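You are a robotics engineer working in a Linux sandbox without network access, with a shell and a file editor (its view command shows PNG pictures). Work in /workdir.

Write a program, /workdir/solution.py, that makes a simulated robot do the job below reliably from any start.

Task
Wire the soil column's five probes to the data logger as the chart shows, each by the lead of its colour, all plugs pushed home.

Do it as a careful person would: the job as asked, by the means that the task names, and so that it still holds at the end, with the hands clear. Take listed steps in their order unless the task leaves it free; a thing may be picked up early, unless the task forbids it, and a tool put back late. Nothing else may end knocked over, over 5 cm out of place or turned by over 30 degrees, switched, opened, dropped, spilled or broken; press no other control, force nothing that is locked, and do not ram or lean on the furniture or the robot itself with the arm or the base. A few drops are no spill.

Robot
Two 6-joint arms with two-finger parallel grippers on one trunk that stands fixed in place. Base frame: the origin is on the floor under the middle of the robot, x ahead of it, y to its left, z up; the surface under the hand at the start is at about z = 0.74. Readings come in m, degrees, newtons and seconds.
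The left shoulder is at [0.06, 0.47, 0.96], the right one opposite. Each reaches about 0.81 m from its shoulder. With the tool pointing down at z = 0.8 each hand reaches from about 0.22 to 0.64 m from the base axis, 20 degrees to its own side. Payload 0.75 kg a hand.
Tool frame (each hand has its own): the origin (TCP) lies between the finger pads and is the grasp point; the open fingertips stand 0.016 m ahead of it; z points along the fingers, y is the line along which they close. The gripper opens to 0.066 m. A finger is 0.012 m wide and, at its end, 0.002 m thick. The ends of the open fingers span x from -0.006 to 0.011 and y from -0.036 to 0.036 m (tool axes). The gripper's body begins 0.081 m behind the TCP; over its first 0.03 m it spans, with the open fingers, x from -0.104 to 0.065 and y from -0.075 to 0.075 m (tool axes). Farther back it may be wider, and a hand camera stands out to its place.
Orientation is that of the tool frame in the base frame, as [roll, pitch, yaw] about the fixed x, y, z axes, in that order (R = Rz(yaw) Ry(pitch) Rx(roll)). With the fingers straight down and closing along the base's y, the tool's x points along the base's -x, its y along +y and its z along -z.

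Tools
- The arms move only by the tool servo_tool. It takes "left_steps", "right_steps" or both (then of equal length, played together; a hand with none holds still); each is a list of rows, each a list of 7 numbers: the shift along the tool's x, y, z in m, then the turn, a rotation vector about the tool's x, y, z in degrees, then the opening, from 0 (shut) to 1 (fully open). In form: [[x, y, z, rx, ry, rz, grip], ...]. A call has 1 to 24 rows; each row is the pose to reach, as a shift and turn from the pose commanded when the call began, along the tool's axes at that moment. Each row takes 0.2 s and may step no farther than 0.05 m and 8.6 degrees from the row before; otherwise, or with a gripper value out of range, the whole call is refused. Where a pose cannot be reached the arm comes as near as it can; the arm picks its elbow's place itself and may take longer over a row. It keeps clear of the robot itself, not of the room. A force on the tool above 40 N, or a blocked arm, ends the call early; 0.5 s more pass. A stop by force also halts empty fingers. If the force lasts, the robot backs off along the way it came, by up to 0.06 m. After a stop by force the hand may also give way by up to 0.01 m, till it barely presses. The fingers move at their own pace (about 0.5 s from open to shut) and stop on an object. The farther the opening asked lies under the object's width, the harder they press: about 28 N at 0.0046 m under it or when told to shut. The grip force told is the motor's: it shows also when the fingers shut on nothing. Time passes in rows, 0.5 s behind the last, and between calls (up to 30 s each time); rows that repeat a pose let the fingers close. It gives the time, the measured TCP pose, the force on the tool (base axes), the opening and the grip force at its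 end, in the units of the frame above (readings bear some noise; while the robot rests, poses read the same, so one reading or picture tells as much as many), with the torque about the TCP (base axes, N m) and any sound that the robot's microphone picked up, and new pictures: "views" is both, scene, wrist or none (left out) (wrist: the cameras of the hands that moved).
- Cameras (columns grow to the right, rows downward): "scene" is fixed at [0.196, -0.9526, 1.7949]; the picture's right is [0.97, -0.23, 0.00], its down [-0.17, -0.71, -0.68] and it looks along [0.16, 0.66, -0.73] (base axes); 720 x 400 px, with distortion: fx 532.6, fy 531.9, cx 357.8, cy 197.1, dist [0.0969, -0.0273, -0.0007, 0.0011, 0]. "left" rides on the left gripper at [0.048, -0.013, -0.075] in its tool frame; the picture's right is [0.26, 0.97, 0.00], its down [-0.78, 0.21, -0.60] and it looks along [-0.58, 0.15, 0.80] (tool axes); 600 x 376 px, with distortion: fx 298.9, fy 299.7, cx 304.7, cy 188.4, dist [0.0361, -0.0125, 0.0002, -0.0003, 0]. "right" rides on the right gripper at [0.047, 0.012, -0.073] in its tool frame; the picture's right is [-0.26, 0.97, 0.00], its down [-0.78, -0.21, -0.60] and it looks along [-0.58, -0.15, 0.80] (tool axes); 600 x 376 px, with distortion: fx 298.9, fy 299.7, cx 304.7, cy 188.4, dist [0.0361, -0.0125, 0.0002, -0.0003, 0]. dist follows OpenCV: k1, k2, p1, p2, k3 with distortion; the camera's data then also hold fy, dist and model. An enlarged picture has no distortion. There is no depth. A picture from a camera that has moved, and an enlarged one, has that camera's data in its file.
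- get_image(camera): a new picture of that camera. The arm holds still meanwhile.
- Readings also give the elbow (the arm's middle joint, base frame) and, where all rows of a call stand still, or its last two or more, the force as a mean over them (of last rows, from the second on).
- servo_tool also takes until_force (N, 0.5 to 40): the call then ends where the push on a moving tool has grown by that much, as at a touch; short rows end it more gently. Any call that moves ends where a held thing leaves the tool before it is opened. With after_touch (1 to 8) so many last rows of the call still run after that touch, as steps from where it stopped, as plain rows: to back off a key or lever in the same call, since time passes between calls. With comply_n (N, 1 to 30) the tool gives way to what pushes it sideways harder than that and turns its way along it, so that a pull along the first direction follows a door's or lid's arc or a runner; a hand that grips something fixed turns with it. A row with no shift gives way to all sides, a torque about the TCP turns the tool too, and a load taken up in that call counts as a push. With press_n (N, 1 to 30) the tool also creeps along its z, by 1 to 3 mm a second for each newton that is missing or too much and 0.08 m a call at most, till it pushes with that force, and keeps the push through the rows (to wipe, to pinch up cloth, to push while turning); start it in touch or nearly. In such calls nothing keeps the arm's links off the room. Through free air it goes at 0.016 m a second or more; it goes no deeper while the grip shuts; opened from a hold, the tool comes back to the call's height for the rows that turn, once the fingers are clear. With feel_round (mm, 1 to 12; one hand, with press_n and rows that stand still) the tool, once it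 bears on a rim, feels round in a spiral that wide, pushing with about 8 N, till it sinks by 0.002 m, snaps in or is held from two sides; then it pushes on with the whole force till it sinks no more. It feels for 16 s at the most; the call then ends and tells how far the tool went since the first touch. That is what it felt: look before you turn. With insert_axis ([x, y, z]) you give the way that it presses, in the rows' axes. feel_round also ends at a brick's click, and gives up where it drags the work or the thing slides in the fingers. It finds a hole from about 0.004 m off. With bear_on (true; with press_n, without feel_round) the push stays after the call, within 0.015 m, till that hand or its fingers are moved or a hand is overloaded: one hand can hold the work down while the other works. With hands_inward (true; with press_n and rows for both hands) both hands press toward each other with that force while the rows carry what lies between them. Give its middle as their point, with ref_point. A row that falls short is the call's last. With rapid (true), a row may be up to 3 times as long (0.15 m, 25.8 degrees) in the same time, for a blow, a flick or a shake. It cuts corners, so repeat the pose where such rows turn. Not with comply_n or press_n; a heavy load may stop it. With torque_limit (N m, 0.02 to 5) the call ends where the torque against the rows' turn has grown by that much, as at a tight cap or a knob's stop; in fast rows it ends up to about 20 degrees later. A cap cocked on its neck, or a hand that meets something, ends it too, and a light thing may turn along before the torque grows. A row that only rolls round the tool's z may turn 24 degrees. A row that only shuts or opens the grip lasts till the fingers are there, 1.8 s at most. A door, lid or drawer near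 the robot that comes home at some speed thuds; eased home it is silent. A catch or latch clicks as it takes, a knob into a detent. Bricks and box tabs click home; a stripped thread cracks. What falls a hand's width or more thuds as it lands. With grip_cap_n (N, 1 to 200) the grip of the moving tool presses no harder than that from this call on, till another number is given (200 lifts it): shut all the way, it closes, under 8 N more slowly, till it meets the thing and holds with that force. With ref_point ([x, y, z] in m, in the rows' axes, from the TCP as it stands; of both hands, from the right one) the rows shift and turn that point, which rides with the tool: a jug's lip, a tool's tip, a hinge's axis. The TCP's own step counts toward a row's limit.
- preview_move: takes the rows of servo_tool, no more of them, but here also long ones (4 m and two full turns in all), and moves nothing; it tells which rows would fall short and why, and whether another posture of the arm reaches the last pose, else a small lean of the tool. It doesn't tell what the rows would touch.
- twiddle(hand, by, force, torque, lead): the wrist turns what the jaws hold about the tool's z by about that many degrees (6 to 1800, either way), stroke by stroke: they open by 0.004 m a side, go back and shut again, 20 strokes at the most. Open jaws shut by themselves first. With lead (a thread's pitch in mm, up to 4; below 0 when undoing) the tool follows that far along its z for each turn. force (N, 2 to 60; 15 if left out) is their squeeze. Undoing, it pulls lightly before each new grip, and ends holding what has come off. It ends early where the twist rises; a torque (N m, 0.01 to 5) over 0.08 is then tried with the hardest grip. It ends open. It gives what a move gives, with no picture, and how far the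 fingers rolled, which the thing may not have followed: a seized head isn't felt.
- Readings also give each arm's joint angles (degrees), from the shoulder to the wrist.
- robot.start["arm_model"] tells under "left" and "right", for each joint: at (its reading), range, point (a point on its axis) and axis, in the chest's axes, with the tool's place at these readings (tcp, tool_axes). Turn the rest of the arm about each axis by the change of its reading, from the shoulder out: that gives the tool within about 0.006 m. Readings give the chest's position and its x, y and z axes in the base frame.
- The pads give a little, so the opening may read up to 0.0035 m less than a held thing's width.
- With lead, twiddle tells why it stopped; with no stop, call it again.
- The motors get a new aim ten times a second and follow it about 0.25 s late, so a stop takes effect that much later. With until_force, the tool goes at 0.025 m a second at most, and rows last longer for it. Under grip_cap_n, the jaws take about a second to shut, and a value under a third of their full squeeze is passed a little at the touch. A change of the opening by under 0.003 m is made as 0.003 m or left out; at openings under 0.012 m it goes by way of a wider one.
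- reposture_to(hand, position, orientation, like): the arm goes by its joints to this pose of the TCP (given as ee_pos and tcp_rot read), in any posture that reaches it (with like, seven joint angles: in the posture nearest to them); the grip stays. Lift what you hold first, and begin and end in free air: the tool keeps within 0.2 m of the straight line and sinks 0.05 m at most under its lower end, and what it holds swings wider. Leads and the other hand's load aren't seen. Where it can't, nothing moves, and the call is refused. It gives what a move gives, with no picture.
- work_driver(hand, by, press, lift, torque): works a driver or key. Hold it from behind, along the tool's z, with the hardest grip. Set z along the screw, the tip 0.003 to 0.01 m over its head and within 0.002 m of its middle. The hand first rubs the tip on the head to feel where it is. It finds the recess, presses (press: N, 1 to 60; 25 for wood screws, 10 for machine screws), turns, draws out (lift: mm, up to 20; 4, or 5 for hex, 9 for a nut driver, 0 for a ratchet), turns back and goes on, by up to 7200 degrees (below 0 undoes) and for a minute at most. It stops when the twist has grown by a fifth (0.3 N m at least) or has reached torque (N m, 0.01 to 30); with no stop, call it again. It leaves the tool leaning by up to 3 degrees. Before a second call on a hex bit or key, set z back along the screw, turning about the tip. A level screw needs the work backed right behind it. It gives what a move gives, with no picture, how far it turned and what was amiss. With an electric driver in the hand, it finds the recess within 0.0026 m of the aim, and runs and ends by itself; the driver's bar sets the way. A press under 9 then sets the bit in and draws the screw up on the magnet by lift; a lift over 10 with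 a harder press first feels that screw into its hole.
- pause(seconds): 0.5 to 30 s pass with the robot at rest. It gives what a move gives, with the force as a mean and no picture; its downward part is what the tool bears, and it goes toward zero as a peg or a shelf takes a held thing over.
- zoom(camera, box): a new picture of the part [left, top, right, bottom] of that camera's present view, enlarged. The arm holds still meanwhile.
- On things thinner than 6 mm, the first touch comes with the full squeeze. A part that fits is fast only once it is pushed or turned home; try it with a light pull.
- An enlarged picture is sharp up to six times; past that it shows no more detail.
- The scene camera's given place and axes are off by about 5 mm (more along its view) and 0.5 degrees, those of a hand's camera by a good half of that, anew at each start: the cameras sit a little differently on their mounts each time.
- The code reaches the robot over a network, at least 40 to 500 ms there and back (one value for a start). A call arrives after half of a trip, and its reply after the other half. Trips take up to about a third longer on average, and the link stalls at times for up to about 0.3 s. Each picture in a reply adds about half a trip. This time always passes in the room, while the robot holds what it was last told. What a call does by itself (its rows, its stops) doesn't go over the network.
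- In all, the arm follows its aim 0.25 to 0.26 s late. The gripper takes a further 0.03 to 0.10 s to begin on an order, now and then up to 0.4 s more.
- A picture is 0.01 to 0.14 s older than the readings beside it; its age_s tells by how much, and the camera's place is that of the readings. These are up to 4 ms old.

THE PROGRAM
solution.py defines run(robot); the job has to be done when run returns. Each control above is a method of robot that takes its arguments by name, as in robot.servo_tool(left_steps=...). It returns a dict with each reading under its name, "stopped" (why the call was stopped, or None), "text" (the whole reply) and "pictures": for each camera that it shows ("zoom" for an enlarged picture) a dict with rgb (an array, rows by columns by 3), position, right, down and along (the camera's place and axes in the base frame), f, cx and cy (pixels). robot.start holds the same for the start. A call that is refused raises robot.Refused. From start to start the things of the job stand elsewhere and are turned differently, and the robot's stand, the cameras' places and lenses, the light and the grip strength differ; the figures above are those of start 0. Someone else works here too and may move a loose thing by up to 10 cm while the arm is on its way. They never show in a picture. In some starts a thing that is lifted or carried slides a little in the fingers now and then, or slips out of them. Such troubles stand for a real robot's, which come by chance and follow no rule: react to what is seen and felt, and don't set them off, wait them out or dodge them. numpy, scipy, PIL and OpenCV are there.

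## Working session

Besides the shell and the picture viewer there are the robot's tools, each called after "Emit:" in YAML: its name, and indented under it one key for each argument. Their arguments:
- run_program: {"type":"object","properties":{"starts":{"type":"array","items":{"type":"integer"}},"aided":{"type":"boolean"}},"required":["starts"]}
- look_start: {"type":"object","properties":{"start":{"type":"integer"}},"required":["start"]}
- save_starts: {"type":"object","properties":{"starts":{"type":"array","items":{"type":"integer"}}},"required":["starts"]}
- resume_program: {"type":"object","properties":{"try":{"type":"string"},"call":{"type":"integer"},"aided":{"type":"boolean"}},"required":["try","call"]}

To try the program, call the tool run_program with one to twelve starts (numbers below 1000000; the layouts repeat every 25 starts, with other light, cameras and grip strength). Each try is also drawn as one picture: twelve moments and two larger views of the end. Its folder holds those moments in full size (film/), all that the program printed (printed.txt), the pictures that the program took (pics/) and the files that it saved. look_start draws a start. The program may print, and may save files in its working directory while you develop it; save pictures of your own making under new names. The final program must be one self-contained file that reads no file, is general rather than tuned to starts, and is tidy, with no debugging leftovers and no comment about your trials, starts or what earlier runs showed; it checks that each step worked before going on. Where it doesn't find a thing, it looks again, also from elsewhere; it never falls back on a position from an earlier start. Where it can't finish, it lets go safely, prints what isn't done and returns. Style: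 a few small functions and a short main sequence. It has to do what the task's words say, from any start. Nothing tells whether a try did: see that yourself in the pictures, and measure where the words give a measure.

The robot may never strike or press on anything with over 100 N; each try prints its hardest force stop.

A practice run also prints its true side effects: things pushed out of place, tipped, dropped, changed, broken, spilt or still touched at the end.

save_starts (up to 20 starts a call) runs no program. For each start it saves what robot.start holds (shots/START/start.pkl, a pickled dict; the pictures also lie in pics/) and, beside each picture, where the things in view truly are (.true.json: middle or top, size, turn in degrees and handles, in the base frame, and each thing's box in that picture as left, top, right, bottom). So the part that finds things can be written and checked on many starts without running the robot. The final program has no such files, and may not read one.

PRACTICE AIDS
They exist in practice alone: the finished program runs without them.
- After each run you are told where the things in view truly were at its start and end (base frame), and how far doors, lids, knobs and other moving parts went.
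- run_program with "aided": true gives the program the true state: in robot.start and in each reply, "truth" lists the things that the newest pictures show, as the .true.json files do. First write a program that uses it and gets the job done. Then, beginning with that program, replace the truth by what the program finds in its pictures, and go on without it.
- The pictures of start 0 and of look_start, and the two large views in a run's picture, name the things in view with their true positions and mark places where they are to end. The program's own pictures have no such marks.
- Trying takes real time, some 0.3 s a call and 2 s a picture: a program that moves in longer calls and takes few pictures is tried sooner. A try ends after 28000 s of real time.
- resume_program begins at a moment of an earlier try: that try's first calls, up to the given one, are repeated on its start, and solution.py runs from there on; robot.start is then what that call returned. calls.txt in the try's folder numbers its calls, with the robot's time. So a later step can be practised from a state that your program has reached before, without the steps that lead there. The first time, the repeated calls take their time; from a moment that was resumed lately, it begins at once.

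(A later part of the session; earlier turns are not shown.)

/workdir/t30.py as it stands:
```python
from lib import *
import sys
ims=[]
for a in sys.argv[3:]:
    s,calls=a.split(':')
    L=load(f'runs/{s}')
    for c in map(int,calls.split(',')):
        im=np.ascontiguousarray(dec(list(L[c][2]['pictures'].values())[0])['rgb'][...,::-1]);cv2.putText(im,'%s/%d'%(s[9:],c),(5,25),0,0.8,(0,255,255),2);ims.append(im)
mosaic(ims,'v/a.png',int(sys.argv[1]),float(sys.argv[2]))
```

```bash
cd /workdir && awk '/== right green 930/{on=1} /== right green 1071/{on=0} on' runs/026_start28/out.txt | grep -E "held|entered|seat|tip|socket|push" | sed -E 's/  +/ /g' | cut -c1-110 | awk '/push/{n++; last=$0; if(n%4==0)print; next} {if(last)print "  last" last; last=""; print}'; python t30.py 4 0.62 026_start28:1071,1076,1087,1102,1130,1247,1267,1379,1389,1661,1726 2>&1 | tail -1
```

```text
 held 956 [-3.6 0. 12.6] tilt 13.3 yaw 0.8 0.8 
 held 964 [-4.2 -0.4 14. ] tilt 10.6 yaw 1.5 0.83 
 socket [-0. -0.3 -0.2] 1.0
 held 969 [-4.3 -0.4 14.2] tilt 10.4 yaw 1.3 0.77 
 socket [-0.1 0.1 0.1] 1.0
 tip [-1.7 0.4 -2.6]
 push 976 3.0 [ 7. 0.1 -0. ] [-12.9 -6.8 3. ] None 
 push 980 6.0 [10.4 -0.2 -0.4] [-19.4 -7.7 2.4] None 
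 push 984 17.0 [10.6 -0.5 -0.4] [-24.3 -5.8 1.8] None 
 push 988 25.0 [13.1 -0.9 -0. ] [-22.7 -2.9 0.9] None 
 push 992 25.0 [17.6 -0.9 0.1] [-32.2 -7.2 -0.3] None 
  last push 994 25.0 [19.5 -1. 0. ] [-32. -7. -1.6] None 
 held 1001 [ 0. -0.7 16.8] tilt 25.7 yaw -1.9 0.73 
 entered 15.2 [ -2.5 -10.7]
 held 1010 [ 1.8 -0.6 14.6] tilt 24.0 yaw -2.4 0.7 
 held 1019 [ 1.9 -0.4 14.2] tilt 24.8 yaw -2.6 0.69 
 socket [-0.2 -0.1 0.2] 0.97
 held 1024 [ 2.3 -0.6 14.1] tilt 22.8 yaw -2.3 0.72 
 socket [-0.2 -0. -0.1] 0.94
 tip [-2. -1.2 -1.3]
 push 1029 3.0 [ 2. -0.6 -0.4] [-7.4 -3.7 0.8] None 
 push 1033 6.0 [ 7.2 -0.8 -0.7] [-12. -4.4 1.1] None 
 push 1037 17.0 [ 8.1 -0.9 -1.4] [-21.7 -4. 1.5] None 
 push 1041 25.0 [ 8.6 -1.2 -1.5] [-22.2 -2.5 -0.2] None 
  last push 1043 29.0 [ 9.2 -1.1 -1.6] [-29.9 -5.7 -3.1] None 
 held 1054 [ 2.3 -0.6 14.1] tilt 22.8 yaw -2.3 0.72 KEPT 0.44
 entered 10.7 [ 0.1 -1. ]
 seat 1065 [] 0.75
IndexError: list index out of range
```

```bash
cd /workdir; ls; wc -l src/*.py; ls runs | tail -30
```

```text
arm0.py
e1.py
e10.py
e2.py
e3.py
e4.py
e5.py
e6.py
e7.py
e7_head.py
e8.py
e9.py
edit.py
exp_a.py
exp_push.py
explib.py
fp_rows.pkl
lib.py
mosaic.py
pics
plot.py
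push020.pkl
pushstat.py
runs
seat_rows.pkl
shots
show.py
solution.py
solution_dev.bak
src
src_bak_e4
src_v1
start0
t0.py
t1.py
t10.py
t11.py
t12.py
t13.py
t14.py
t15.py
t16.py
t17.py
t18.py
t19.py
t2.py
t20.py
t21.py
t22.py
t23.py
t24.py
t25.py
t26.py
t27.py
t28.py
t29.py
t3.py
t30.py
t31.py
t32.py
t33.py
t34.py
t35.py
t36.py
t37.py
t38.py
t4.py
t40.py
t41.py
t42.py
t43.py
t44.py
t45.py
t46.py
t47.py
t48.py
t49.py
t5.py
t6.py
t7.py
t8.py
t9.py
v
vis0.py
wig.py
   97 src/a_head.py
  227 src/b_arm.py
  173 src/c_sockets.py
  213 src/d_plugs.py
   78 src/e_chart.py
  239 src/f_pick.py
  171 src/g_insert.py
  116 src/h_main.py
   30 src/z_debug.py
 1344 total
023_start13
023_start15
023_start20
023_start24
023_start4
023_start6
023_start7
023_start9
024_start14
024_start16
024_start17
024_start18
024_start22
024_start23
025_start14
025_start16
025_start17
025_start18
026_start25
026_start26
026_start27
026_start28
026_start30
026_start31
026_start33
026_start35
026_start39
026_start41
026_start47
026_start48
```

```bash
cd /workdir; cat src/a_head.py src/b_arm.py src/c_sockets.py
```

```text
"""Wire the soil column's probes to the data logger, as the wall chart shows.

The left hand serves the probes and the right hand the logger.  Each hand first
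calibrates itself on its row of sockets; then it takes one plug at a time from
the bench, measures it in the fingers and pushes it home.
"""
from collections import namedtuple
from copy import copy
from itertools import chain, combinations, product

import cv2
import numpy as np
from scipy.ndimage import map_coordinates
from scipy.optimize import least_squares, linear_sum_assignment
from scipy.spatial.transform import Rotation

COLOURS = ("red", "yellow", "green", "blue", "white")
UP = np.array([0.0, 0.0, 1.0])
BENCH_Z = 0.74

# Sizes of the parts, in m.
PLUG_RADIUS = 0.007
PLUG_HALF = 0.0155               # half the length of the coloured barrel
PLUG_TIP = 0.029                 # from the barrel's middle to the pin's tip
BOOT_LENGTH, BOOT_RADIUS = 0.012, 0.0044     # the black sleeve between barrel and cord
CORD_RADIUS = 0.0022
SLACK_LENGTH = 0.66              # a lead spans this much without pulling at its plugs
SOCKET_RADIUS = 0.006            # of the black disc
SOCKET_Z = BENCH_Z + 0.054
SOCKET_PITCH = {"left": 0.070, "right": 0.045}
FIXTURE = {"left": (0.25, 0.095), "right": (0.13, 0.103)}      # half width and height
ROW_Y = {"left": 0.22, "right": -0.15}      # where each hand begins to look for its sockets

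# The robot.
JOINTS = [0, 1, 3, 4, 5, 6]
PLAY = np.radians([0.15, 0.85, 0.45, 0.2, 0.33, 0.2])   # lag of each joint by friction
SOFTNESS = np.radians([0.3, 0.2, 0.17, 0.6, 0.33, 3.0])     # how far each joint gives per N m
JOINT_STEP = np.array([0.1, 0.08, 0.08, 0.14, 0.14, 0.14])   # rad in one row, at most
FULL_OPENING = 0.066
FINGERTIP = 0.016
FINGER_CORNERS = np.array([[0.007, -0.0335, FINGERTIP], [0.007, 0.0335, FINGERTIP]])
HOLD = np.array([-0.0015, 0.0, 0.012])   # where the barrel's middle lies between the fingers
BODY = [(np.array([-1.0, -1.0, 0.0]), np.array([0.175, 1.0, 0.848])),       # the robot's base plate and shoulders
        (np.array([-1.0, 0.4, 0.0]), np.array([0.18, 0.6, 0.93])),
        (np.array([-1.0, -0.6, 0.0]), np.array([0.18, -0.4, 0.93]))]
HELD_WIDTH = 0.0127
HOME_DEPTH = 0.015               # of the pin's tip in the socket
HOME_GAP = 0.002                 # a plug that seems to stand off by more is not home
ENTERED = 0.008                  # a pin this deep stays in its socket
DROOP = 0.0012                   # a pin lies this far under its socket's middle
SAFE_Z = 0.88                    # above it the fingers clear everything on the bench
REACH_Y = {"left": 0.05, "right": -0.15}     # how far to its own side a hand's plugs lie at least
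AT_FOOT = 0.05                   # a plug this near under the sockets is first drawn onto the open bench
NEAR_EDGE = 0.26                 # a plug this far before the sockets is near the bench's edge
CROWDED = 0.05                   # share of the place for the fingers that other leads may take
ATTEMPTS = 8                     # for one plug
ROUNDS = 3


class Trouble(Exception):
    """A step did not work."""


# ---------------------------------------------------------------- geometry

def rot(vector):
    return cv2.Rodrigues(np.asarray(vector, float))[0]


def rotvec(matrix):
    return Rotation.from_matrix(matrix).as_rotvec()


def unit(vector):
    return vector / np.linalg.norm(vector, axis=-1, keepdims=True)


def level(heading):
    """The level direction with this heading (degrees from the base's x)."""
    return np.array([np.cos(np.radians(heading)), np.sin(np.radians(heading)), 0.0])


def heading_of(vector):
    return np.degrees(np.arctan2(vector[1], vector[0]))


def tool_axes(heading, tilt, roll=0.0):
    """Fingers down, tilted towards the heading and then rolled about it (degrees)."""
    heading, tilt, roll = np.radians([heading, tilt, roll])
    return rot([0, 0, heading]) @ rot([roll, 0, 0]) @ rot([0, -tilt, 0]) @ np.diag([-1.0, 1.0, -1.0])


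def clearance(points, boxes):
    """How far each point stays outside all the boxes (pairs of low and high corner)."""
    return np.min([np.maximum(low - points, points - high).max(-1) for low, high in boxes], axis=0)


# ---------------------------------------------------------------- arm and camera

class Arm:
    """One arm.  Poses are those of the real fingers: the readings plus the calibration."""

    def __init__(self, robot, side):
        self.robot, self.side = robot, side
        self.sign = 1 if side == "left" else -1
        model, chest = robot.start["arm_model"][side], np.array(robot.start["chest position"])
        self.axes = unit(np.array(model["axis"])[JOINTS])
        self.points = np.array(model["point"])[JOINTS] + chest
        self.zero = np.radians(model["at"])[JOINTS]
        self.limits = np.radians(model["range"])[JOINTS]
        self.tcp = np.array(model["tcp"]) + chest
        self.tcp_axes = Rotation.from_matrix(np.array(model["tool_axes"]).T).as_matrix()
        self.errors = np.zeros(12)   # joint offsets, camera's shift (tool axes) and turn (own axes)
        self.play = np.zeros(6)      # how far the command leads each joint
        self.opening = FULL_OPENING
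        self.still = True
        self.snapped = False         # whether a snap has been heard since this was last reset
        self.view = None             # the last whole picture
        self.read(robot.start)

    def forward(self, joints):
        """Place, axes and Jacobian of the TCP."""
        turn, shift, axes, points = np.eye(3), np.zeros(3), [], []
        for axis, point, angle in zip(self.axes, self.points, joints - self.zero):
            axes.append(turn @ axis)
            points.append(turn @ point + shift)
            step = rot(axis * angle)
            shift, turn = turn @ (point - step @ point) + shift, turn @ step
        place, axes = turn @ self.tcp + shift, np.array(axes)
        return place, turn @ self.tcp_axes, np.vstack([np.cross(axes, place - points).T, axes.T])

    def inverse(self, place, axes, joints):
        """The joint angles near the given ones that reach a pose, or None."""
        for _ in range(40):
            now, now_axes, jacobian = self.forward(joints)
            miss = np.r_[place - now, rotvec(axes @ now_axes.T)]
            if np.abs(miss).max() < 2e-5:
                return joints
            step = np.linalg.solve(jacobian.T @ jacobian + 1e-6 * np.eye(6), jacobian.T @ miss)
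            joints = joints + step * min(1.0, 0.4 / np.abs(step).max())
        return None

    def posture(self, place, axes):
        """Readings at which the fingers have this pose, elbow up and wrist bent down, or None."""
        joints = self.inverse(place, axes, self.zero)
        if joints is None:
            return None
        if joints[4] < 0:
            joints = joints * [1, 1, 1, 1, -1, 1] + [0, 0, 0, np.pi, 0, np.pi]
        joints = (joints - self.errors[:6] + np.pi) % (2 * np.pi) - np.pi
        return joints if self.room(joints) > 0 else None

    def room(self, joints):
        """Degrees to spare before a joint's limit, the stretched elbow or the straight wrist."""
        spare = np.degrees(np.minimum(joints - self.limits[:, 0], self.limits[:, 1] - joints))
        return min(spare.min() - 3, np.degrees(joints[2]) - 12, np.degrees(joints[4]) - 6)

    def reaches(self, poses, room=3):
        """Whether the arm can go through these poses, without coming near a limit or swinging round."""
        postures = []
        for place, axes in poses:
            postures.append(self.posture(place, axes))
            if postures[-1] is None or self.room(postures[-1]) < room:
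                return False
        return np.ptp(postures, axis=0).max() < 1.2

    def may_go(self, poses):
        """Whether the robot would let the hand go through these poses."""
        rows = self.rows([self.posture(place, axes) for place, axes in poses])
        return "fall short" not in self.robot.preview_move(**{self.side + "_steps": rows})["text"]

    def read(self, reply):
        angles = np.radians(reply[self.side + "_joint angles"])[JOINTS]
        axes = Rotation.from_euler("xyz", reply[self.side + "_tcp_rot"], degrees=True).as_matrix()
        joints = self.inverse(np.array(reply[self.side + "_ee_pos"]), axes, angles)
        self.joints = angles if joints is None or np.abs(joints - angles).max() > 0.02 else joints
        self.force = np.array(reply[self.side + "_ft_force"])  # DEBUG
        self.width = reply[self.side + "_width"]
        self.snapped = self.snapped or "snap" in reply["text"]

    def pose(self):
        return self.forward(self.joints + self.errors[:6])[:2]

    def rows(self, commands):
        """Rows for servo_tool that lead through these commanded joint angles."""
        origin, frame, _ = self.forward(self.joints + self.play)
        rows = []
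        for command in commands:
            place, axes, _ = self.forward(command)
            row = np.r_[(place - origin) @ frame, np.degrees(rotvec(frame.T @ axes)), self.opening / FULL_OPENING]
            rows.append(row)
        if np.linalg.norm(rows[0][:3]) > 0.04 or np.linalg.norm(rows[0][3:6]) > 7:
            rows.insert(0, np.r_[rows[0][:6] / 2, rows[0][6]])
        return np.array(rows).tolist()

    def send(self, commands):
        try:
            reply = self.robot.servo_tool(**{self.side + "_steps": self.rows(commands)})
        except self.robot.Refused as refusal:
            raise Trouble(f"a move was refused: {refusal}")
        self.read(reply)
        self.play = np.zeros(6) if reply["stopped"] else commands[-1] - self.joints
        self.still = False
        return reply

    def move(self, place, axes=None, step=0.035):
        """Go smoothly to a pose by the joints, leading each by its play."""
        goal = self.posture(np.asarray(place, float), self.pose()[1] if axes is None else axes)
        if goal is None:
            raise Trouble("the place is out of reach")
        start, way = self.joints, goal - self.joints
        play = np.where(np.abs(way) > 3e-4, PLAY * np.sign(way), self.play)
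        speeds = np.abs([self.forward(start + way * part)[2] @ way for part in (0, 0.5, 1)])
        count = int(max(np.linalg.norm(speeds[:, :3], axis=1).max() / step,
                        np.linalg.norm(speeds[:, 3:], axis=1).max() / 0.11, (np.abs(way) / JOINT_STEP).max())) + 1
        steps = np.convolve(np.ones(count), np.ones(3 if count > 1 and step > 0.02 else 1))
        commands = start + play + np.outer(np.cumsum(steps) / steps.sum(), way)
        for first in range(0, len(commands), 23):
            reply = self.send(commands[first:first + 23])
            self.play = np.clip(self.play, -PLAY, PLAY)
            trace(self, place, axes, reply)
            if reply["stopped"]:
                raise Trouble(f"the {self.side} arm was stopped")

    def press(self, place, axes, force):
        """Lean into a pose close by with this force, leading the soft joints so that the hand doesn't sag."""
        goal = self.posture(place, axes)
        if goal is None:
            raise Trouble("the place is out of reach")
        jacobian = self.forward(goal)[2]
        onward = np.linalg.solve(jacobian, np.r_[force, 0, 0, 0])
        return self.send([goal + PLAY * np.sign(onward) + SOFTNESS * (force @ jacobian[:3])])

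    def relax(self):
        """Stop leaning on whatever the hand touches."""
        self.send([self.joints + np.clip(self.play, -PLAY, PLAY)])

    def rest(self):
        """Wait until the arm has stopped swinging."""
        for _ in range(6):
            if self.still:
                break
            before = self.joints
            self.read(self.robot.pause(seconds=0.5))
            self.play = self.play + before - self.joints
            self.still = np.abs(self.joints - before).max() < 0.001

    def grip(self, opening):
        self.opening = opening
        if self.send([self.joints + self.play])["stopped"]:      # a stop halts the fingers, too
            self.send([self.joints])

    def look(self):
        self.rest()
        self.view = View(self, self.robot.get_image(camera=self.side)["pictures"][self.side])
        return self.view

    def zoom(self, points, margin=25):
        """An enlarged picture of these points."""
        self.rest()
        wide = copy(self.view)
        wide.joints = self.joints
        wide.update(self.errors)
        pixels, size = wide.project(points), np.array(wide.rgb.shape[1::-1])
        half = size / 2 * min(((np.ptp(pixels, axis=0) + 2 * margin) / size).max(), 1)
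        middle = np.clip((pixels.min(0) + pixels.max(0)) / 2, half, size - half)
        box = [int(edge) for edge in np.r_[middle - half, middle + half]]
        return View(self, self.robot.zoom(camera=self.side, box=box)["pictures"]["zoom"])

    def look_from(self, place, axes):
        self.move(place, axes)
        return self.look()


class View:
    """A picture from a hand's camera, with the camera's calibrated pose."""

    def __init__(self, arm, picture):
        self.arm, self.joints, self.rgb = arm, arm.joints, np.ascontiguousarray(picture["rgb"])
        self.focal = np.array([picture["f"], picture.get("fy", picture["f"])])
        self.middle = np.array([picture["cx"], picture["cy"]])
        self.dist = np.array(picture.get("dist", np.zeros(5)), float)
        place, axes, _ = arm.forward(self.joints)
        camera = Rotation.from_matrix(np.array([picture["right"], picture["down"], picture["along"]]).T)
        self.mount = (np.array(picture["position"]) - place) @ axes, axes.T @ camera.as_matrix()
        self.update(arm.errors)

    def update(self, errors):
        self.hand = self.arm.forward(self.joints + errors[:6])[:2]
        self.place = self.hand[0] + self.hand[1] @ (self.mount[0] + errors[6:9])
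        self.axes = self.hand[1] @ self.mount[1] @ rot(errors[9:])

    def project(self, points):
        x, y, depth = np.moveaxis((points - self.place) @ self.axes, -1, 0)
        depth = np.maximum(depth, 1e-3)
        x, y = x / depth, y / depth
        square = np.minimum(x * x + y * y, 2.0)
        k1, k2, p1, p2 = self.dist[:4]
        scale = 1 + k1 * square + k2 * square ** 2
        bent = [x * scale + 2 * p1 * x * y + p2 * (square + 2 * x * x),
                y * scale + 2 * p2 * x * y + p1 * (square + 2 * y * y)]
        return np.stack(bent, -1) * self.focal + self.middle

    def rays(self, pixels):
        """Directions through these pixels, scaled to unit depth."""
        flat = (np.reshape(pixels, (-1, 1, 2)) - self.middle) / self.focal
        flat = cv2.undistortPoints(flat, np.eye(3), self.dist).reshape(-1, 2)
        return np.c_[flat, np.ones(len(flat))] @ self.axes.T

    def on_level(self, pixels, height):
        """Where the rays through these pixels meet a level plane."""
        rays = self.rays(pixels)
        return self.place + rays * (height - self.place[2]) / np.minimum(rays[:, 2:], -0.05)

    def shows(self, pixels, margin=0):
        size = np.array(self.rgb.shape[1::-1])
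        return np.all((pixels >= margin) & (pixels <= size - 1 - margin), axis=-1)

    def sample(self, points):
        """The picture's colours at a grid of points in the room."""
        pixels = self.project(points).astype(np.float32)
        return cv2.remap(self.rgb, pixels, None, cv2.INTER_LINEAR)


# ---------------------------------------------------------------- sockets and calibration

def sample_at(image, pixels):
    return map_coordinates(image, [pixels[..., 1], pixels[..., 0]], order=1, mode="nearest")


def ellipse_spokes(ellipse, count=32):
    (_, _), (width, height), angle = ellipse
    turn = np.linspace(0, 2 * np.pi, count, endpoint=False)
    spokes = (width * np.cos(turn) + 1j * height * np.sin(turn)) / 2 * np.exp(1j * np.radians(angle))
    return np.c_[spokes.real, spokes.imag]


def refine_disc(value, ellipse):
    """Fit the rim of a dark blob; returns the ellipse if it is a black disc round a metal ring."""
    radii = np.linspace(0, 1.5, 31)
    for _ in range(2):
        spokes = ellipse_spokes(ellipse)
        profile = sample_at(value, ellipse[0] + spokes[:, None] * radii[:, None])
        rise = np.clip(np.diff(profile[:, 14:]), 0, None) ** 2 + 1e-6
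        rim = ellipse[0] + spokes * (rise @ (radii[14:-1] + 0.025) / rise.sum(1))[:, None]
        ellipse = cv2.fitEllipse(rim.astype(np.float32))
    mean = np.median(profile, 0)
    dark, around = mean[13:17].min(), mean[26]
    clear = np.percentile(profile[:, 26], 15) > 1.5 * dark + 8
    even = np.abs(profile - mean)[:, :17].mean() < 0.13 * (around - dark)
    hollow = mean[0] < dark + 0.5 * (around - dark) and mean[5:11].max() > dark + 2
    return ellipse if clear and even and hollow else None


def find_discs(view):
    """The pixels at which a picture shows sockets."""
    value = cv2.GaussianBlur(view.rgb.max(2).astype(np.float32), (0, 0), 0.5)
    discs = []
    for limit in (35, 45, 60, 80, 105):
        contours, _ = cv2.findContours((value < limit).astype(np.uint8), cv2.RETR_LIST, cv2.CHAIN_APPROX_NONE)
        for contour in contours:
            if not 16 <= len(contour) <= 900:
                continue
            middle, size, angle = cv2.fitEllipse(contour)
            if not (min(size) > 5 and max(size) < 2.6 * min(size)):
                continue
            if abs(cv2.contourArea(contour) / (np.pi / 4 * size[0] * size[1]) - 1) > 0.08:
                continue
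            if all(np.hypot(*(disc - middle)) > max(size) / 2 for disc in discs):
                ellipse = refine_disc(value, (middle, (size[0] + 1, size[1] + 1), angle))
                if ellipse:
                    discs.append(np.array(ellipse[0]))
    return np.reshape(discs, (-1, 2))


def socket_row(row, pitch):
    """The five sockets, from left to right, of a row given as middle and heading."""
    return row[:3] + np.outer(np.arange(5) - 2, level(row[3] - 90)) * pitch


def match_discs(view, discs, sockets):
    """Pairs of socket number and pixel; the discs may all lie a little off to the same side."""
    expected = view.project(sockets)
    spacing = np.median(np.linalg.norm(np.diff(expected, axis=0), axis=1))
    offsets = (discs[:, None] - expected).reshape(-1, 2) / spacing
    agree = np.linalg.norm(offsets[:, None] - offsets, axis=2) < 0.2
    scores = agree.sum(1) - 3 * np.linalg.norm(offsets, axis=1)
    if not len(discs) or scores.max() < 0.3:
        return []
    return [(pair % 5, discs[pair // 5]) for pair in np.flatnonzero(agree[scores.argmax()])]


def whole_row(view, discs):
    """The five discs, from left to right, of a row that shows whole in this picture, or None."""
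    length = 4 * SOCKET_PITCH[view.arm.side]
    for five in combinations(sorted(discs, key=lambda disc: -view.on_level(disc, SOCKET_Z)[0, 1]), 5):
        rays = view.rays(five)
        ends = rays[::4] * np.linalg.lstsq(rays[::4].T, rays[2], rcond=None)[0][:, None]
        row = view.place + np.linspace(*ends, 5) * length / np.linalg.norm(ends[0] - ends[1])
        in_line = np.linalg.norm(view.project(row) - five, axis=1).max() < 2.5
        if in_line and abs(row[2, 2] - SOCKET_Z) < 0.045 and row[0, 1] - row[4, 1] > 0.9 * length:
            return five
    return None


def camera_shift(views):
    """How far the camera sits from its given place, told by the corners of the open fingers."""
    brightest = np.max([view.rgb.max(2) for view in views], axis=0)
    brightest = cv2.resize(brightest, None, fx=4, fy=4, interpolation=cv2.INTER_CUBIC)
    view, corners = copy(views[-1]), []
    view.update(np.zeros(12))
    for corner in FINGER_CORNERS:
        column, row = (4 * view.project(view.hand[0] + view.hand[1] @ corner)).astype(int)
        left, top = column - 160, row - 160
        patch = brightest[top:row + 200, left:column + 160]
        dark = (patch < np.mean(np.percentile(patch, [5, 80]))).astype(np.uint8)
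        _, labels, stats, _ = cv2.connectedComponentsWithStats(cv2.morphologyEx(dark, cv2.MORPH_OPEN, np.ones((3, 3))))
        rows, columns = np.nonzero(labels == 1 + stats[1:, cv2.CC_STAT_AREA].argmax())
        near = corner[1] * view.mount[0][1] > 0
        reach = -rows - np.sign(corner[1]) * columns * (1.0 if near else 0.45)
        tip = reach > reach.max() - 2
        corners.append((np.array([left + columns[tip].mean(), top + rows[tip].mean()]) + 0.5) / 4 - 0.5)
    rays = view.rays(corners) @ view.hand[1]
    depths = np.linalg.lstsq(np.c_[-rays[0], rays[1]], FINGER_CORNERS[1] - FINGER_CORNERS[0], rcond=None)[0]
    return (FINGER_CORNERS - rays * depths[:, None]).mean(0) - view.mount[0]


def adjust(arm, sightings, row, shift, loss="soft_l1"):
    """Fit the arm's errors and the row to the sightings; returns the row and the misses in pixels."""
    expected = np.r_[np.zeros(6), shift, np.zeros(3), row[:2], SOCKET_Z, 0]
    spread = np.r_[np.radians([0.3, 1, 1, 2, 2, 2]), [0.0005] * 3, np.radians([0.3] * 3), 0.1, 0.1, 0.002, 2]

    def misses(guess):
        sockets, result = socket_row(guess[12:], SOCKET_PITCH[arm.side]), []
        for view, pairs in sightings:
            view.update(guess[:12])
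            result += [view.project(sockets[number]) - pixel for number, pixel in pairs]
        return np.ravel(result)

    fit = least_squares(lambda guess: np.r_[misses(guess) / 0.4, (guess - expected) / spread],
                        np.r_[arm.errors, row], x_scale=spread, loss=loss, max_nfev=25)
    arm.errors = fit.x[:12]
    return fit.x[12:], np.linalg.norm(misses(fit.x).reshape(-1, 2), axis=1)


def aim(view, point, pixel_row, distance, axes):
    """The TCP's place from which the camera, with these tool axes, shows a point in this pixel row."""
    pixel = view.middle[0] - 0.15 * (pixel_row - 70) * view.arm.sign, pixel_row
    offset = view.place + unit(view.rays(pixel)[0]) * distance - view.hand[0]
    return point - axes @ (offset @ view.hand[1])


def find_row(arm):
    """Look about until one picture shows all five of this hand's sockets; returns it and their discs."""
    axes = tool_axes(-15 * arm.sign, 33, -9 * arm.sign)
    for x, y in ((0.43, 0.0), (0.48, 0.0), (0.43, 0.1), (0.43, -0.1), (0.48, 0.1), (0.48, -0.1), (0.38, 0.0)):
        place = np.array([x, ROW_Y[arm.side] + y, 0.945])
        for _ in range(3):
            if arm.posture(place, axes) is None:
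                break
            view = arm.look_from(place, axes)
            discs = find_discs(view)
            five = whole_row(view, discs)
            if five is not None:
                return view, five
            if len(discs) < 2:
                break
            place = aim(view, np.median(view.on_level(discs, SOCKET_Z), axis=0), 65, 0.28, axes)
    raise Trouble(f"the {arm.side} hand's sockets were not found")


def survey_sockets(arm):
    """Find this hand's row of sockets and calibrate the arm on it.  Returns the sockets and the sightings."""
    pitch = SOCKET_PITCH[arm.side]
    view, five = find_row(arm)
    sightings = [(view, list(enumerate(five)))]
    row, _ = adjust(arm, sightings, np.r_[view.on_level(five[2], SOCKET_Z)[0], 0], np.zeros(3))
    for heading, tilt, roll, distance, socket, pixel_row in SURVEY:
        axes = tool_axes(heading * arm.sign, tilt, roll * arm.sign)
        place = aim(view, row[:3] + [0, socket * pitch * arm.sign, 0], pixel_row, distance, axes)
        if arm.posture(place, axes) is not None:
            view = arm.look_from(place, axes)
            sightings.append((view, match_discs(view, find_discs(view), socket_row(row, pitch))))
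            row, _ = adjust(arm, sightings, row, np.zeros(3))
    row, misses = adjust(arm, sightings, row, camera_shift([view for view, _ in sightings]), loss="cauchy")
    say(arm.side, 'cal', np.degrees(arm.errors[:6]).round(2), (arm.errors[6:9]*1000).round(1), np.degrees(arm.errors[9:]).round(2), row, len(misses), np.percentile(misses,[50,90]).round(2), [len(p) for v,p in sightings])
    if len(misses) < 15 or np.median(misses) > 1.5:
        raise Trouble(f"the {arm.side} arm could not be calibrated")
    return [Socket(place, rot([0, 0, np.radians(row[3])])) for place in socket_row(row, pitch)], sightings


# Heading, tilt and roll of the hand, the camera's distance, and which socket it shows in which pixel row.
SURVEY = ((-25, 28, -25, 0.23, 0, 75), (0, 25, -30, 0.22, 0, 75), (25, 25, -10, 0.22, 0, 75),
          (25, 0, 0, 0.22, 0, 240), (0, 15, -10, 0.2, 1, 220), (0, 15, -10, 0.2, -1, 220),
          (0, -10, 0, 0.24, 0, 280), (-30, 0, 0, 0.22, 0, 240), (-30, 25, 15, 0.22, 0, 70))
```

```bash
cd /workdir; cat src/d_plugs.py src/e_chart.py
```

```text
# ---------------------------------------------------------------- plugs

def tint(rgb, colour):
    """How strongly each pixel shows this colour."""
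    red, green, blue = np.moveaxis(rgb.astype(np.float32), -1, 0)
    if colour == "white":
        return np.maximum(np.min([red, green, 1.2 * blue, 3.2 * blue - 1.5 * np.minimum(red, green)], axis=0), 0)
    strength = {"red": red - green - np.abs(green - blue),
                "yellow": np.minimum(red, green) - 1.2 * blue - np.maximum(red - 1.5 * green, 0),
                "green": 1.5 * (green - np.maximum(red, blue)),
                "blue": 1.3 * (blue - np.maximum(red, green))}[colour]
    return np.maximum(strength, 0)


def rim(x, radius):
    turn = np.linspace(0, 2 * np.pi, 36, endpoint=False)
    return np.c_[np.full(len(turn), x), radius * np.cos(turn), radius * np.sin(turn)]


BARREL = np.vstack([rim(end * (PLUG_HALF - back), PLUG_RADIUS - inset)
                    for end in (-1, 1) for back, inset in ((0, 0.0007), (0.0007, 0))])
DISC = np.vstack([rim(0, SOCKET_RADIUS), rim(0.0006, SOCKET_RADIUS)])


class Part:
    """A plug (its barrel's middle), a socket (its mouth) or a place on a cord; x points the way the pin goes in."""

    def __init__(self, middle, axes, quality=0.0):
        self.middle, self.axes, self.quality = middle, axes, quality
        self.inset = 0.0             # how far inside its fitted outline the picture's edges lie
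        self.crowding = 0.0          # how closely other leads lie round it

    @property
    def pin(self):
        return self.axes[:, 0]

    def at(self, distance):
        """Points on the plug's axis, so far ahead of its middle."""
        return self.middle + np.multiply.outer(distance, self.pin)

    def carried(self, place, axes):
        """This plug, given in the frame of a hand, when the hand has that pose."""
        return Part(place + axes @ self.middle, axes @ self.axes, self.quality)

    def seen_from(self, place, axes):
        return Part((self.middle - place) @ axes, axes.T @ self.axes, self.quality)


class Socket(Part):
    """A socket, with how far the work on it has got."""

    def __init__(self, middle, axes):
        super().__init__(middle, axes)
        self.partner = None          # the socket for the lead's other end
        self.gap = None              # how far its plug stands off; None while it is empty
        self.snapped = False         # whether the last push was heard to snap
        self.attempts = 0

    @property
    def done(self):
        return self.gap is not None and self.gap < (HOME_GAP if self.snapped else HOME_GAP / 3)


def outline(view, shape, plug, count=64):
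    """Evenly spaced points of the barrel's outline (plug's frame), with their normals in the picture."""
    pixels = view.project(plug.middle + shape @ plug.axes.T)
    hull = cv2.convexHull(pixels.astype(np.float32), returnPoints=False).ravel()
    hull = np.r_[hull, hull[0]]
    edges = np.diff(pixels[hull], axis=0)
    run = np.r_[0, np.cumsum(np.linalg.norm(edges, axis=1))]
    marks = np.linspace(0, run[-1], count, endpoint=False)
    points = np.column_stack([np.interp(marks, run, values) for values in shape[hull].T])
    normals = unit(edges[np.searchsorted(run, marks, side="right") - 1])[:, ::-1] * [1, -1]
    return points, normals


def fit_outline(view, strength, shape, guess, spread, reaches=(0.004, 0.003, 0.002, 0.001)):
    """Lay a shape's outline on the edges in a picture.  spread: how far it may shift, pitch and yaw."""
    def moved(change):
        return Part(guess.middle + guess.axes @ change[:3], guess.axes @ rot([0, *change[3:5]]))

    def pixels(change, points):
        part = moved(change)
        return view.project(part.middle + points @ part.axes.T)

    scale = view.focal[0] / np.linalg.norm(guess.middle - view.place)
    noise = max(0.5, 0.00015 * scale)
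    change, spread = np.zeros(6), np.r_[spread, 0.5]      # the last: pixels by which edges seem to lie inside
    for reach in reaches:
        points, normals = outline(view, shape, moved(change))
        starts = pixels(change, points)
        steps = np.linspace(-1, 1, 41) * max(reach * scale, 3)
        profile = sample_at(strength, starts[:, None] + normals[:, None] * steps[:, None])
        fall = np.clip(profile[:, :-4] - profile[:, 4:], 0, None)
        weights = np.clip(fall - 0.6 * fall.max(1, keepdims=True), 0, None) + 1e-6
        weights *= np.abs(steps[2:-2] - steps[2:-2][fall.argmax(1), None]) < 3.5
        edges = starts + normals * (weights @ steps[2:-2] / weights.sum(1))[:, None]
        contrast = profile[:, :20].max(1) - profile[:, 20:].min(1)
        good = (contrast > 0.3 * np.median(profile[:, :8]) + 5) & view.shows(edges, 1)
        tolerance = max(reach * scale / noise / 4, 1.5)

        def misses(change):
            return (((pixels(change, points) - edges) * normals).sum(1)[good] - change[5]) / noise

        def costs(change):
            miss = misses(change) / tolerance
            return np.r_[tolerance * np.sign(miss) * np.sqrt(np.log1p(miss ** 2)), 2 * change / spread]

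        change = least_squares(costs, change, x_scale=spread, max_nfev=8).x
    part = moved(change)
    part.quality = np.sum(np.abs(misses(change)) < 2.5) / len(points)
    part.inset = change[5] / scale
    return part


def fit_plug(view, colour, guess, *limits):
    return fit_outline(view, cv2.GaussianBlur(tint(view.rgb, colour), (0, 0), 0.7), BARREL, guess, *limits)


def fit_lying(view, colour, guess):
    """A plug on the bench: lying flat unless it clearly rests on a cord."""
    plug = fit_plug(view, colour, guess, [0.02, 0.02, 0.003, 0.03, 0.4])
    if plug.quality > 0.75:
        return plug
    propped = fit_plug(view, colour, guess, [0.02, 0.02, 0.006, 0.2, 0.4])
    clearer = propped.quality > plug.quality + 0.12
    return propped if clearer and propped.middle[2] > min(guess.middle[2], plug.middle[2]) - 0.002 else plug


def fit_socket(view, guess):
    """The socket as this picture shows it, or the guess where it doesn't show well."""
    value = cv2.GaussianBlur(view.rgb.max(2).astype(np.float32), (0, 0), 0.6)
    socket = fit_outline(view, value.max() - value, DISC, guess, [0.003, 0.01, 0.01, 0.005, 0.005])
    say('   socket',((socket.middle-guess.middle)*1000).round(1),round(socket.quality,2))
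    return Part(socket.middle, guess.axes, socket.quality) if socket.quality > 0.5 else guess


def barrel_kernels(cell):
    along, across = np.meshgrid(*[np.arange(-0.021, 0.0211, cell)] * 2, indexing="ij")
    for heading in range(0, 180, 15):
        x, y = np.abs(rot([0, 0, -np.radians(heading)])[:2, :2] @ [along.ravel(), across.ravel()])
        inside, beside = (x < 0.014) & (y < 0.0065), (x < 0.014) & (y > 0.011) & (y < 0.015)
        yield heading, (inside / inside.sum() - beside / beside.sum()).reshape(along.shape).astype(np.float32)


def pin_evidence(view, strength, plug):
    """Above zero where the bright pin is ahead of the barrel and the black boot and the cord behind it."""
    def along(image, distances):
        pixels = view.project(plug.at(np.array(distances))[:, None] + np.outer([-0.001, 0, 0.001], plug.axes[:, 1]))
        return np.where(view.shows(pixels), sample_at(image, pixels), np.nan).max(1)

    inner = np.nanmedian(np.r_[along(strength, [-0.008, 0, 0.008]), 1])
    cord, bright = np.array([0.032, 0.035, 0.038]), np.array([0.022, 0.0235, 0.025])
    grey = view.rgb.min(2).astype(np.float32)
    ends = [np.nan_to_num(along(strength, -end * cord) / inner).clip(0, 0.8).mean()
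            + np.nan_to_num(along(grey, end * bright) / 200, nan=0.3).clip(0, 0.8).mean() for end in (1, -1)]
    return ends[0] - ends[1]


def find_plugs(view, colour, boxes):
    """The plugs of one colour that lie on the bench, neither in nor behind one of the boxes."""
    cell = 0.0015
    xs, ys = np.arange(0.17, boxes[0][0][0] + 0.03, cell), view.place[1] + np.arange(-0.35, 0.35, cell)
    grid = np.stack(np.broadcast_arrays(xs[:, None], ys, BENCH_Z + PLUG_RADIUS), -1)
    top, strength = tint(view.sample(grid), colour), cv2.GaussianBlur(tint(view.rgb, colour), (0, 0), 0.6)
    headings, responses = zip(*[(heading, cv2.filter2D(top, -1, kernel)) for heading, kernel in barrel_kernels(cell)])
    back = unit(view.place - grid)
    free = np.minimum(clearance(grid, boxes[:2]), clearance(grid + back * (SOCKET_Z - grid[..., 2:]) / back[..., 2:], boxes))
    best = np.max(responses, axis=0) * (back[..., 2] > 0.5) * (free > -0.002)
    plugs = []
    for _ in range(6):
        row, column = np.unravel_index(best.argmax(), best.shape)
        if best[row, column] < 30:
            break
        cv2.circle(best, (int(column), int(row)), int(0.022 / cell), 0, -1)
        heading = headings[np.argmax([response[row, column] for response in responses])]
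        plug = fit_lying(view, colour, Part(grid[row, column], rot([0, 0, np.radians(heading)])))
        evidence = pin_evidence(view, strength, plug)
        if plug.quality > 0.5 and -0.0005 < plug.inset < 0.0009:      # a cord is thinner, a raised plug looks thicker
            axes = plug.axes if evidence > 0 else plug.axes * [-1, -1, 1]
            plugs.append(Part(plug.middle, axes, plug.quality * min(0.6 + 0.7 * abs(evidence), 1)))
            plugs[-1].crowding = crowding(view, colour, plug)
    return plugs


def crowding(view, colour, part, scale=1.0):
    """How much of the place where the fingers would close on this plug or cord is taken by other leads."""
    along, across = np.meshgrid(np.linspace(-0.01, 0.01, 9), np.linspace(-0.015, 0.015, 31))
    rgb = view.sample(part.middle + scale * np.stack([along, across], -1) @ part.axes[:, :2].T)
    limits = {other: 45 for other in COLOURS} | {"white": 1.6 * np.median(tint(view.rgb, "white")) + 50}
    taken = np.any([tint(rgb, other) > limits[other] for other in COLOURS if other != colour], axis=0)
    return np.mean(taken & (tint(rgb, colour) < limits[colour]))


def trace_cord(view, colour, plug):
    """Places on a plug's cord, a centimetre apart, as far as the picture shows it."""
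    strength = cv2.GaussianBlur(tint(view.rgb, colour), (0, 0), 1.0)
    dull = np.median(strength) if colour == "white" else 0
    bright = max(sample_at(strength, view.project(plug.at(np.linspace(-0.01, 0.01, 5)))).mean(), dull + 50)
    place, heading, cord = plug.at(-0.027) - (PLUG_RADIUS - CORD_RADIUS) * UP, heading_of(plug.pin), []
    while len(cord) < 24:
        ways = [(place + shift * level(heading + 90), heading + turn)
                for shift in (0, -0.001, 0.001, -0.002, 0.002) for turn in range(-32, 33, 4)]
        lines = np.array([start - np.outer(np.linspace(0.002, 0.02, 10), level(way)) for start, way in ways])
        pixels = view.project(lines)
        scores = (sample_at(strength, pixels) * view.shows(pixels)).mean(1)
        if scores.max() - dull < 0.3 * (bright - dull):
            break
        place, heading = lines[scores.argmax(), 4], ways[scores.argmax()][1]
        cord.append(Part(place, rot([0, 0, np.radians(heading)])))
    return cord


# ---------------------------------------------------------------- chart and probes

def glyph(mask):
    """A mark cut out, scaled to a common size and normalised for comparison."""
    left, top, width, height = cv2.boundingRect((mask > 0.5 * mask.max()).astype(np.uint8))
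    cut = cv2.resize(mask[top:top + height, left:left + width].astype(np.float32), (18, 26), interpolation=cv2.INTER_AREA)
    cut = cv2.GaussianBlur(np.pad(cut, 3), (0, 0), 1.3)[3:-3, 3:-3].ravel()
    return unit(cut - cut.mean())


def digit_scores(mask):
    """How much a mark is like each of the digits 1 to 5."""
    drawn = [[cv2.putText(np.zeros((120, 120), np.uint8), digit, (20, 100), font, 3, 1, 10) for digit in "12345"]
             for font in (cv2.FONT_HERSHEY_SIMPLEX, cv2.FONT_HERSHEY_DUPLEX, cv2.FONT_HERSHEY_COMPLEX)]
    return np.max([[glyph(digit) @ glyph(mask) for digit in font] for font in drawn], axis=0)


def line_end(picture, colour):
    """Column and row of the right end of the chart's line of this colour, or None."""
    strength = cv2.blur(tint(picture, colour), (15, 1))
    lines = np.clip(strength - np.maximum(np.roll(strength, 14, 0), np.roll(strength, -14, 0)), 0, None)
    _, labels, stats, _ = cv2.connectedComponentsWithStats((lines > max(0.35 * lines.max(), 12)).astype(np.uint8))
    if len(stats) < 2 or stats[1:, cv2.CC_STAT_WIDTH].max() < 50:
        return None
    rows, columns = np.nonzero(labels == 1 + stats[1:, cv2.CC_STAT_WIDTH].argmax())
    return columns.max(), int(rows[columns > columns.max() - 20].mean())


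def read_chart(view, middle):
    """The channel number for each colour, from a picture of the wall round this point, or None."""
    ups, lefts = np.arange(0.2, -0.2, -0.001), np.arange(0.3, -0.3, -0.001)
    picture = view.sample(middle + np.stack(np.broadcast_arrays(0.0, lefts, ups[:, None]), -1))
    ends = [line_end(picture, colour) for colour in COLOURS[:4]]
    if None in ends:
        return None
    pitch = int(np.diff(np.sort([row for _, row in ends])).min())
    if pitch < 15 or np.ptp([column for column, _ in ends]) > pitch:
        return None
    scores = np.zeros((5, 5))        # the white lead gets the number that is left over
    for number, (column, row) in enumerate(ends):
        box = cv2.getRectSubPix(picture.max(2), (int(1.6 * pitch), pitch), (column + 0.6 * pitch, float(row)))
        ink = np.clip(np.median(box) - cv2.resize(box, None, fx=3, fy=3, interpolation=cv2.INTER_CUBIC), 0, None)
        _, labels, stats, centres = cv2.connectedComponentsWithStats((ink > 0.5 * ink.max()).astype(np.uint8))
        sizes = stats[:, 2:4] / (3 * pitch)
        marks = np.flatnonzero((sizes[:, 1] > 0.3) & (sizes[:, 0] > 0.12) & (sizes.max(1) < 0.72))
        if len(marks):
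            mark = marks[np.linalg.norm(centres[marks] - np.array(ink.shape[::-1]) / 2, axis=1).argmin()]
            scores[number] = digit_scores(ink * cv2.dilate((labels == mark).astype(np.uint8), np.ones((5, 5))))
    digits = linear_sum_assignment(-scores)[1]
    say('chart',pitch,scores[:4].round(2).tolist())
    if np.any(scores.argmax(1)[:4] != digits[:4]) or scores.max(1)[:4].min() < 0.4:
        return None
    return dict(zip(COLOURS, digits + 1))


def find_channels(arm, probes):
    """Look at the chart on the wall, from several places if need be."""
    middle = probes[2].middle + [0.2, -0.2, 0.16]
    for x, y, z in ((0.38, 0, 0.98), (0.43, 0.05, 1.0), (0.38, -0.06, 1.02), (0.38, 0.12, 0.98), (0.32, 0.05, 1.05)):
        place = np.array([x, max(middle[1] + y, 0.02), z])
        axes = tool_axes(heading_of(middle - place) - 8, 50)
        if arm.posture(place, axes) is not None:
            channels = read_chart(arm.look_from(place, axes), middle)
            if channels:
                return channels
    raise Trouble("the chart could not be read")


def probes_by_colour(probes, sightings):
    """Tell each probe's colour from its face round the socket."""
    scores = []
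    for number, probe in enumerate(probes):
        face = probe.middle + rim(0, 0.0085)[None]
        rgb = np.median(np.vstack([view.sample(face)[0] for view, pairs in sightings if number in dict(pairs)]), axis=0)
        scores.append([tint(rgb, colour) / rgb.max() for colour in COLOURS])
    return {COLOURS[colour]: probes[number] for number, colour in zip(*linear_sum_assignment(-np.array(scores)))}
```

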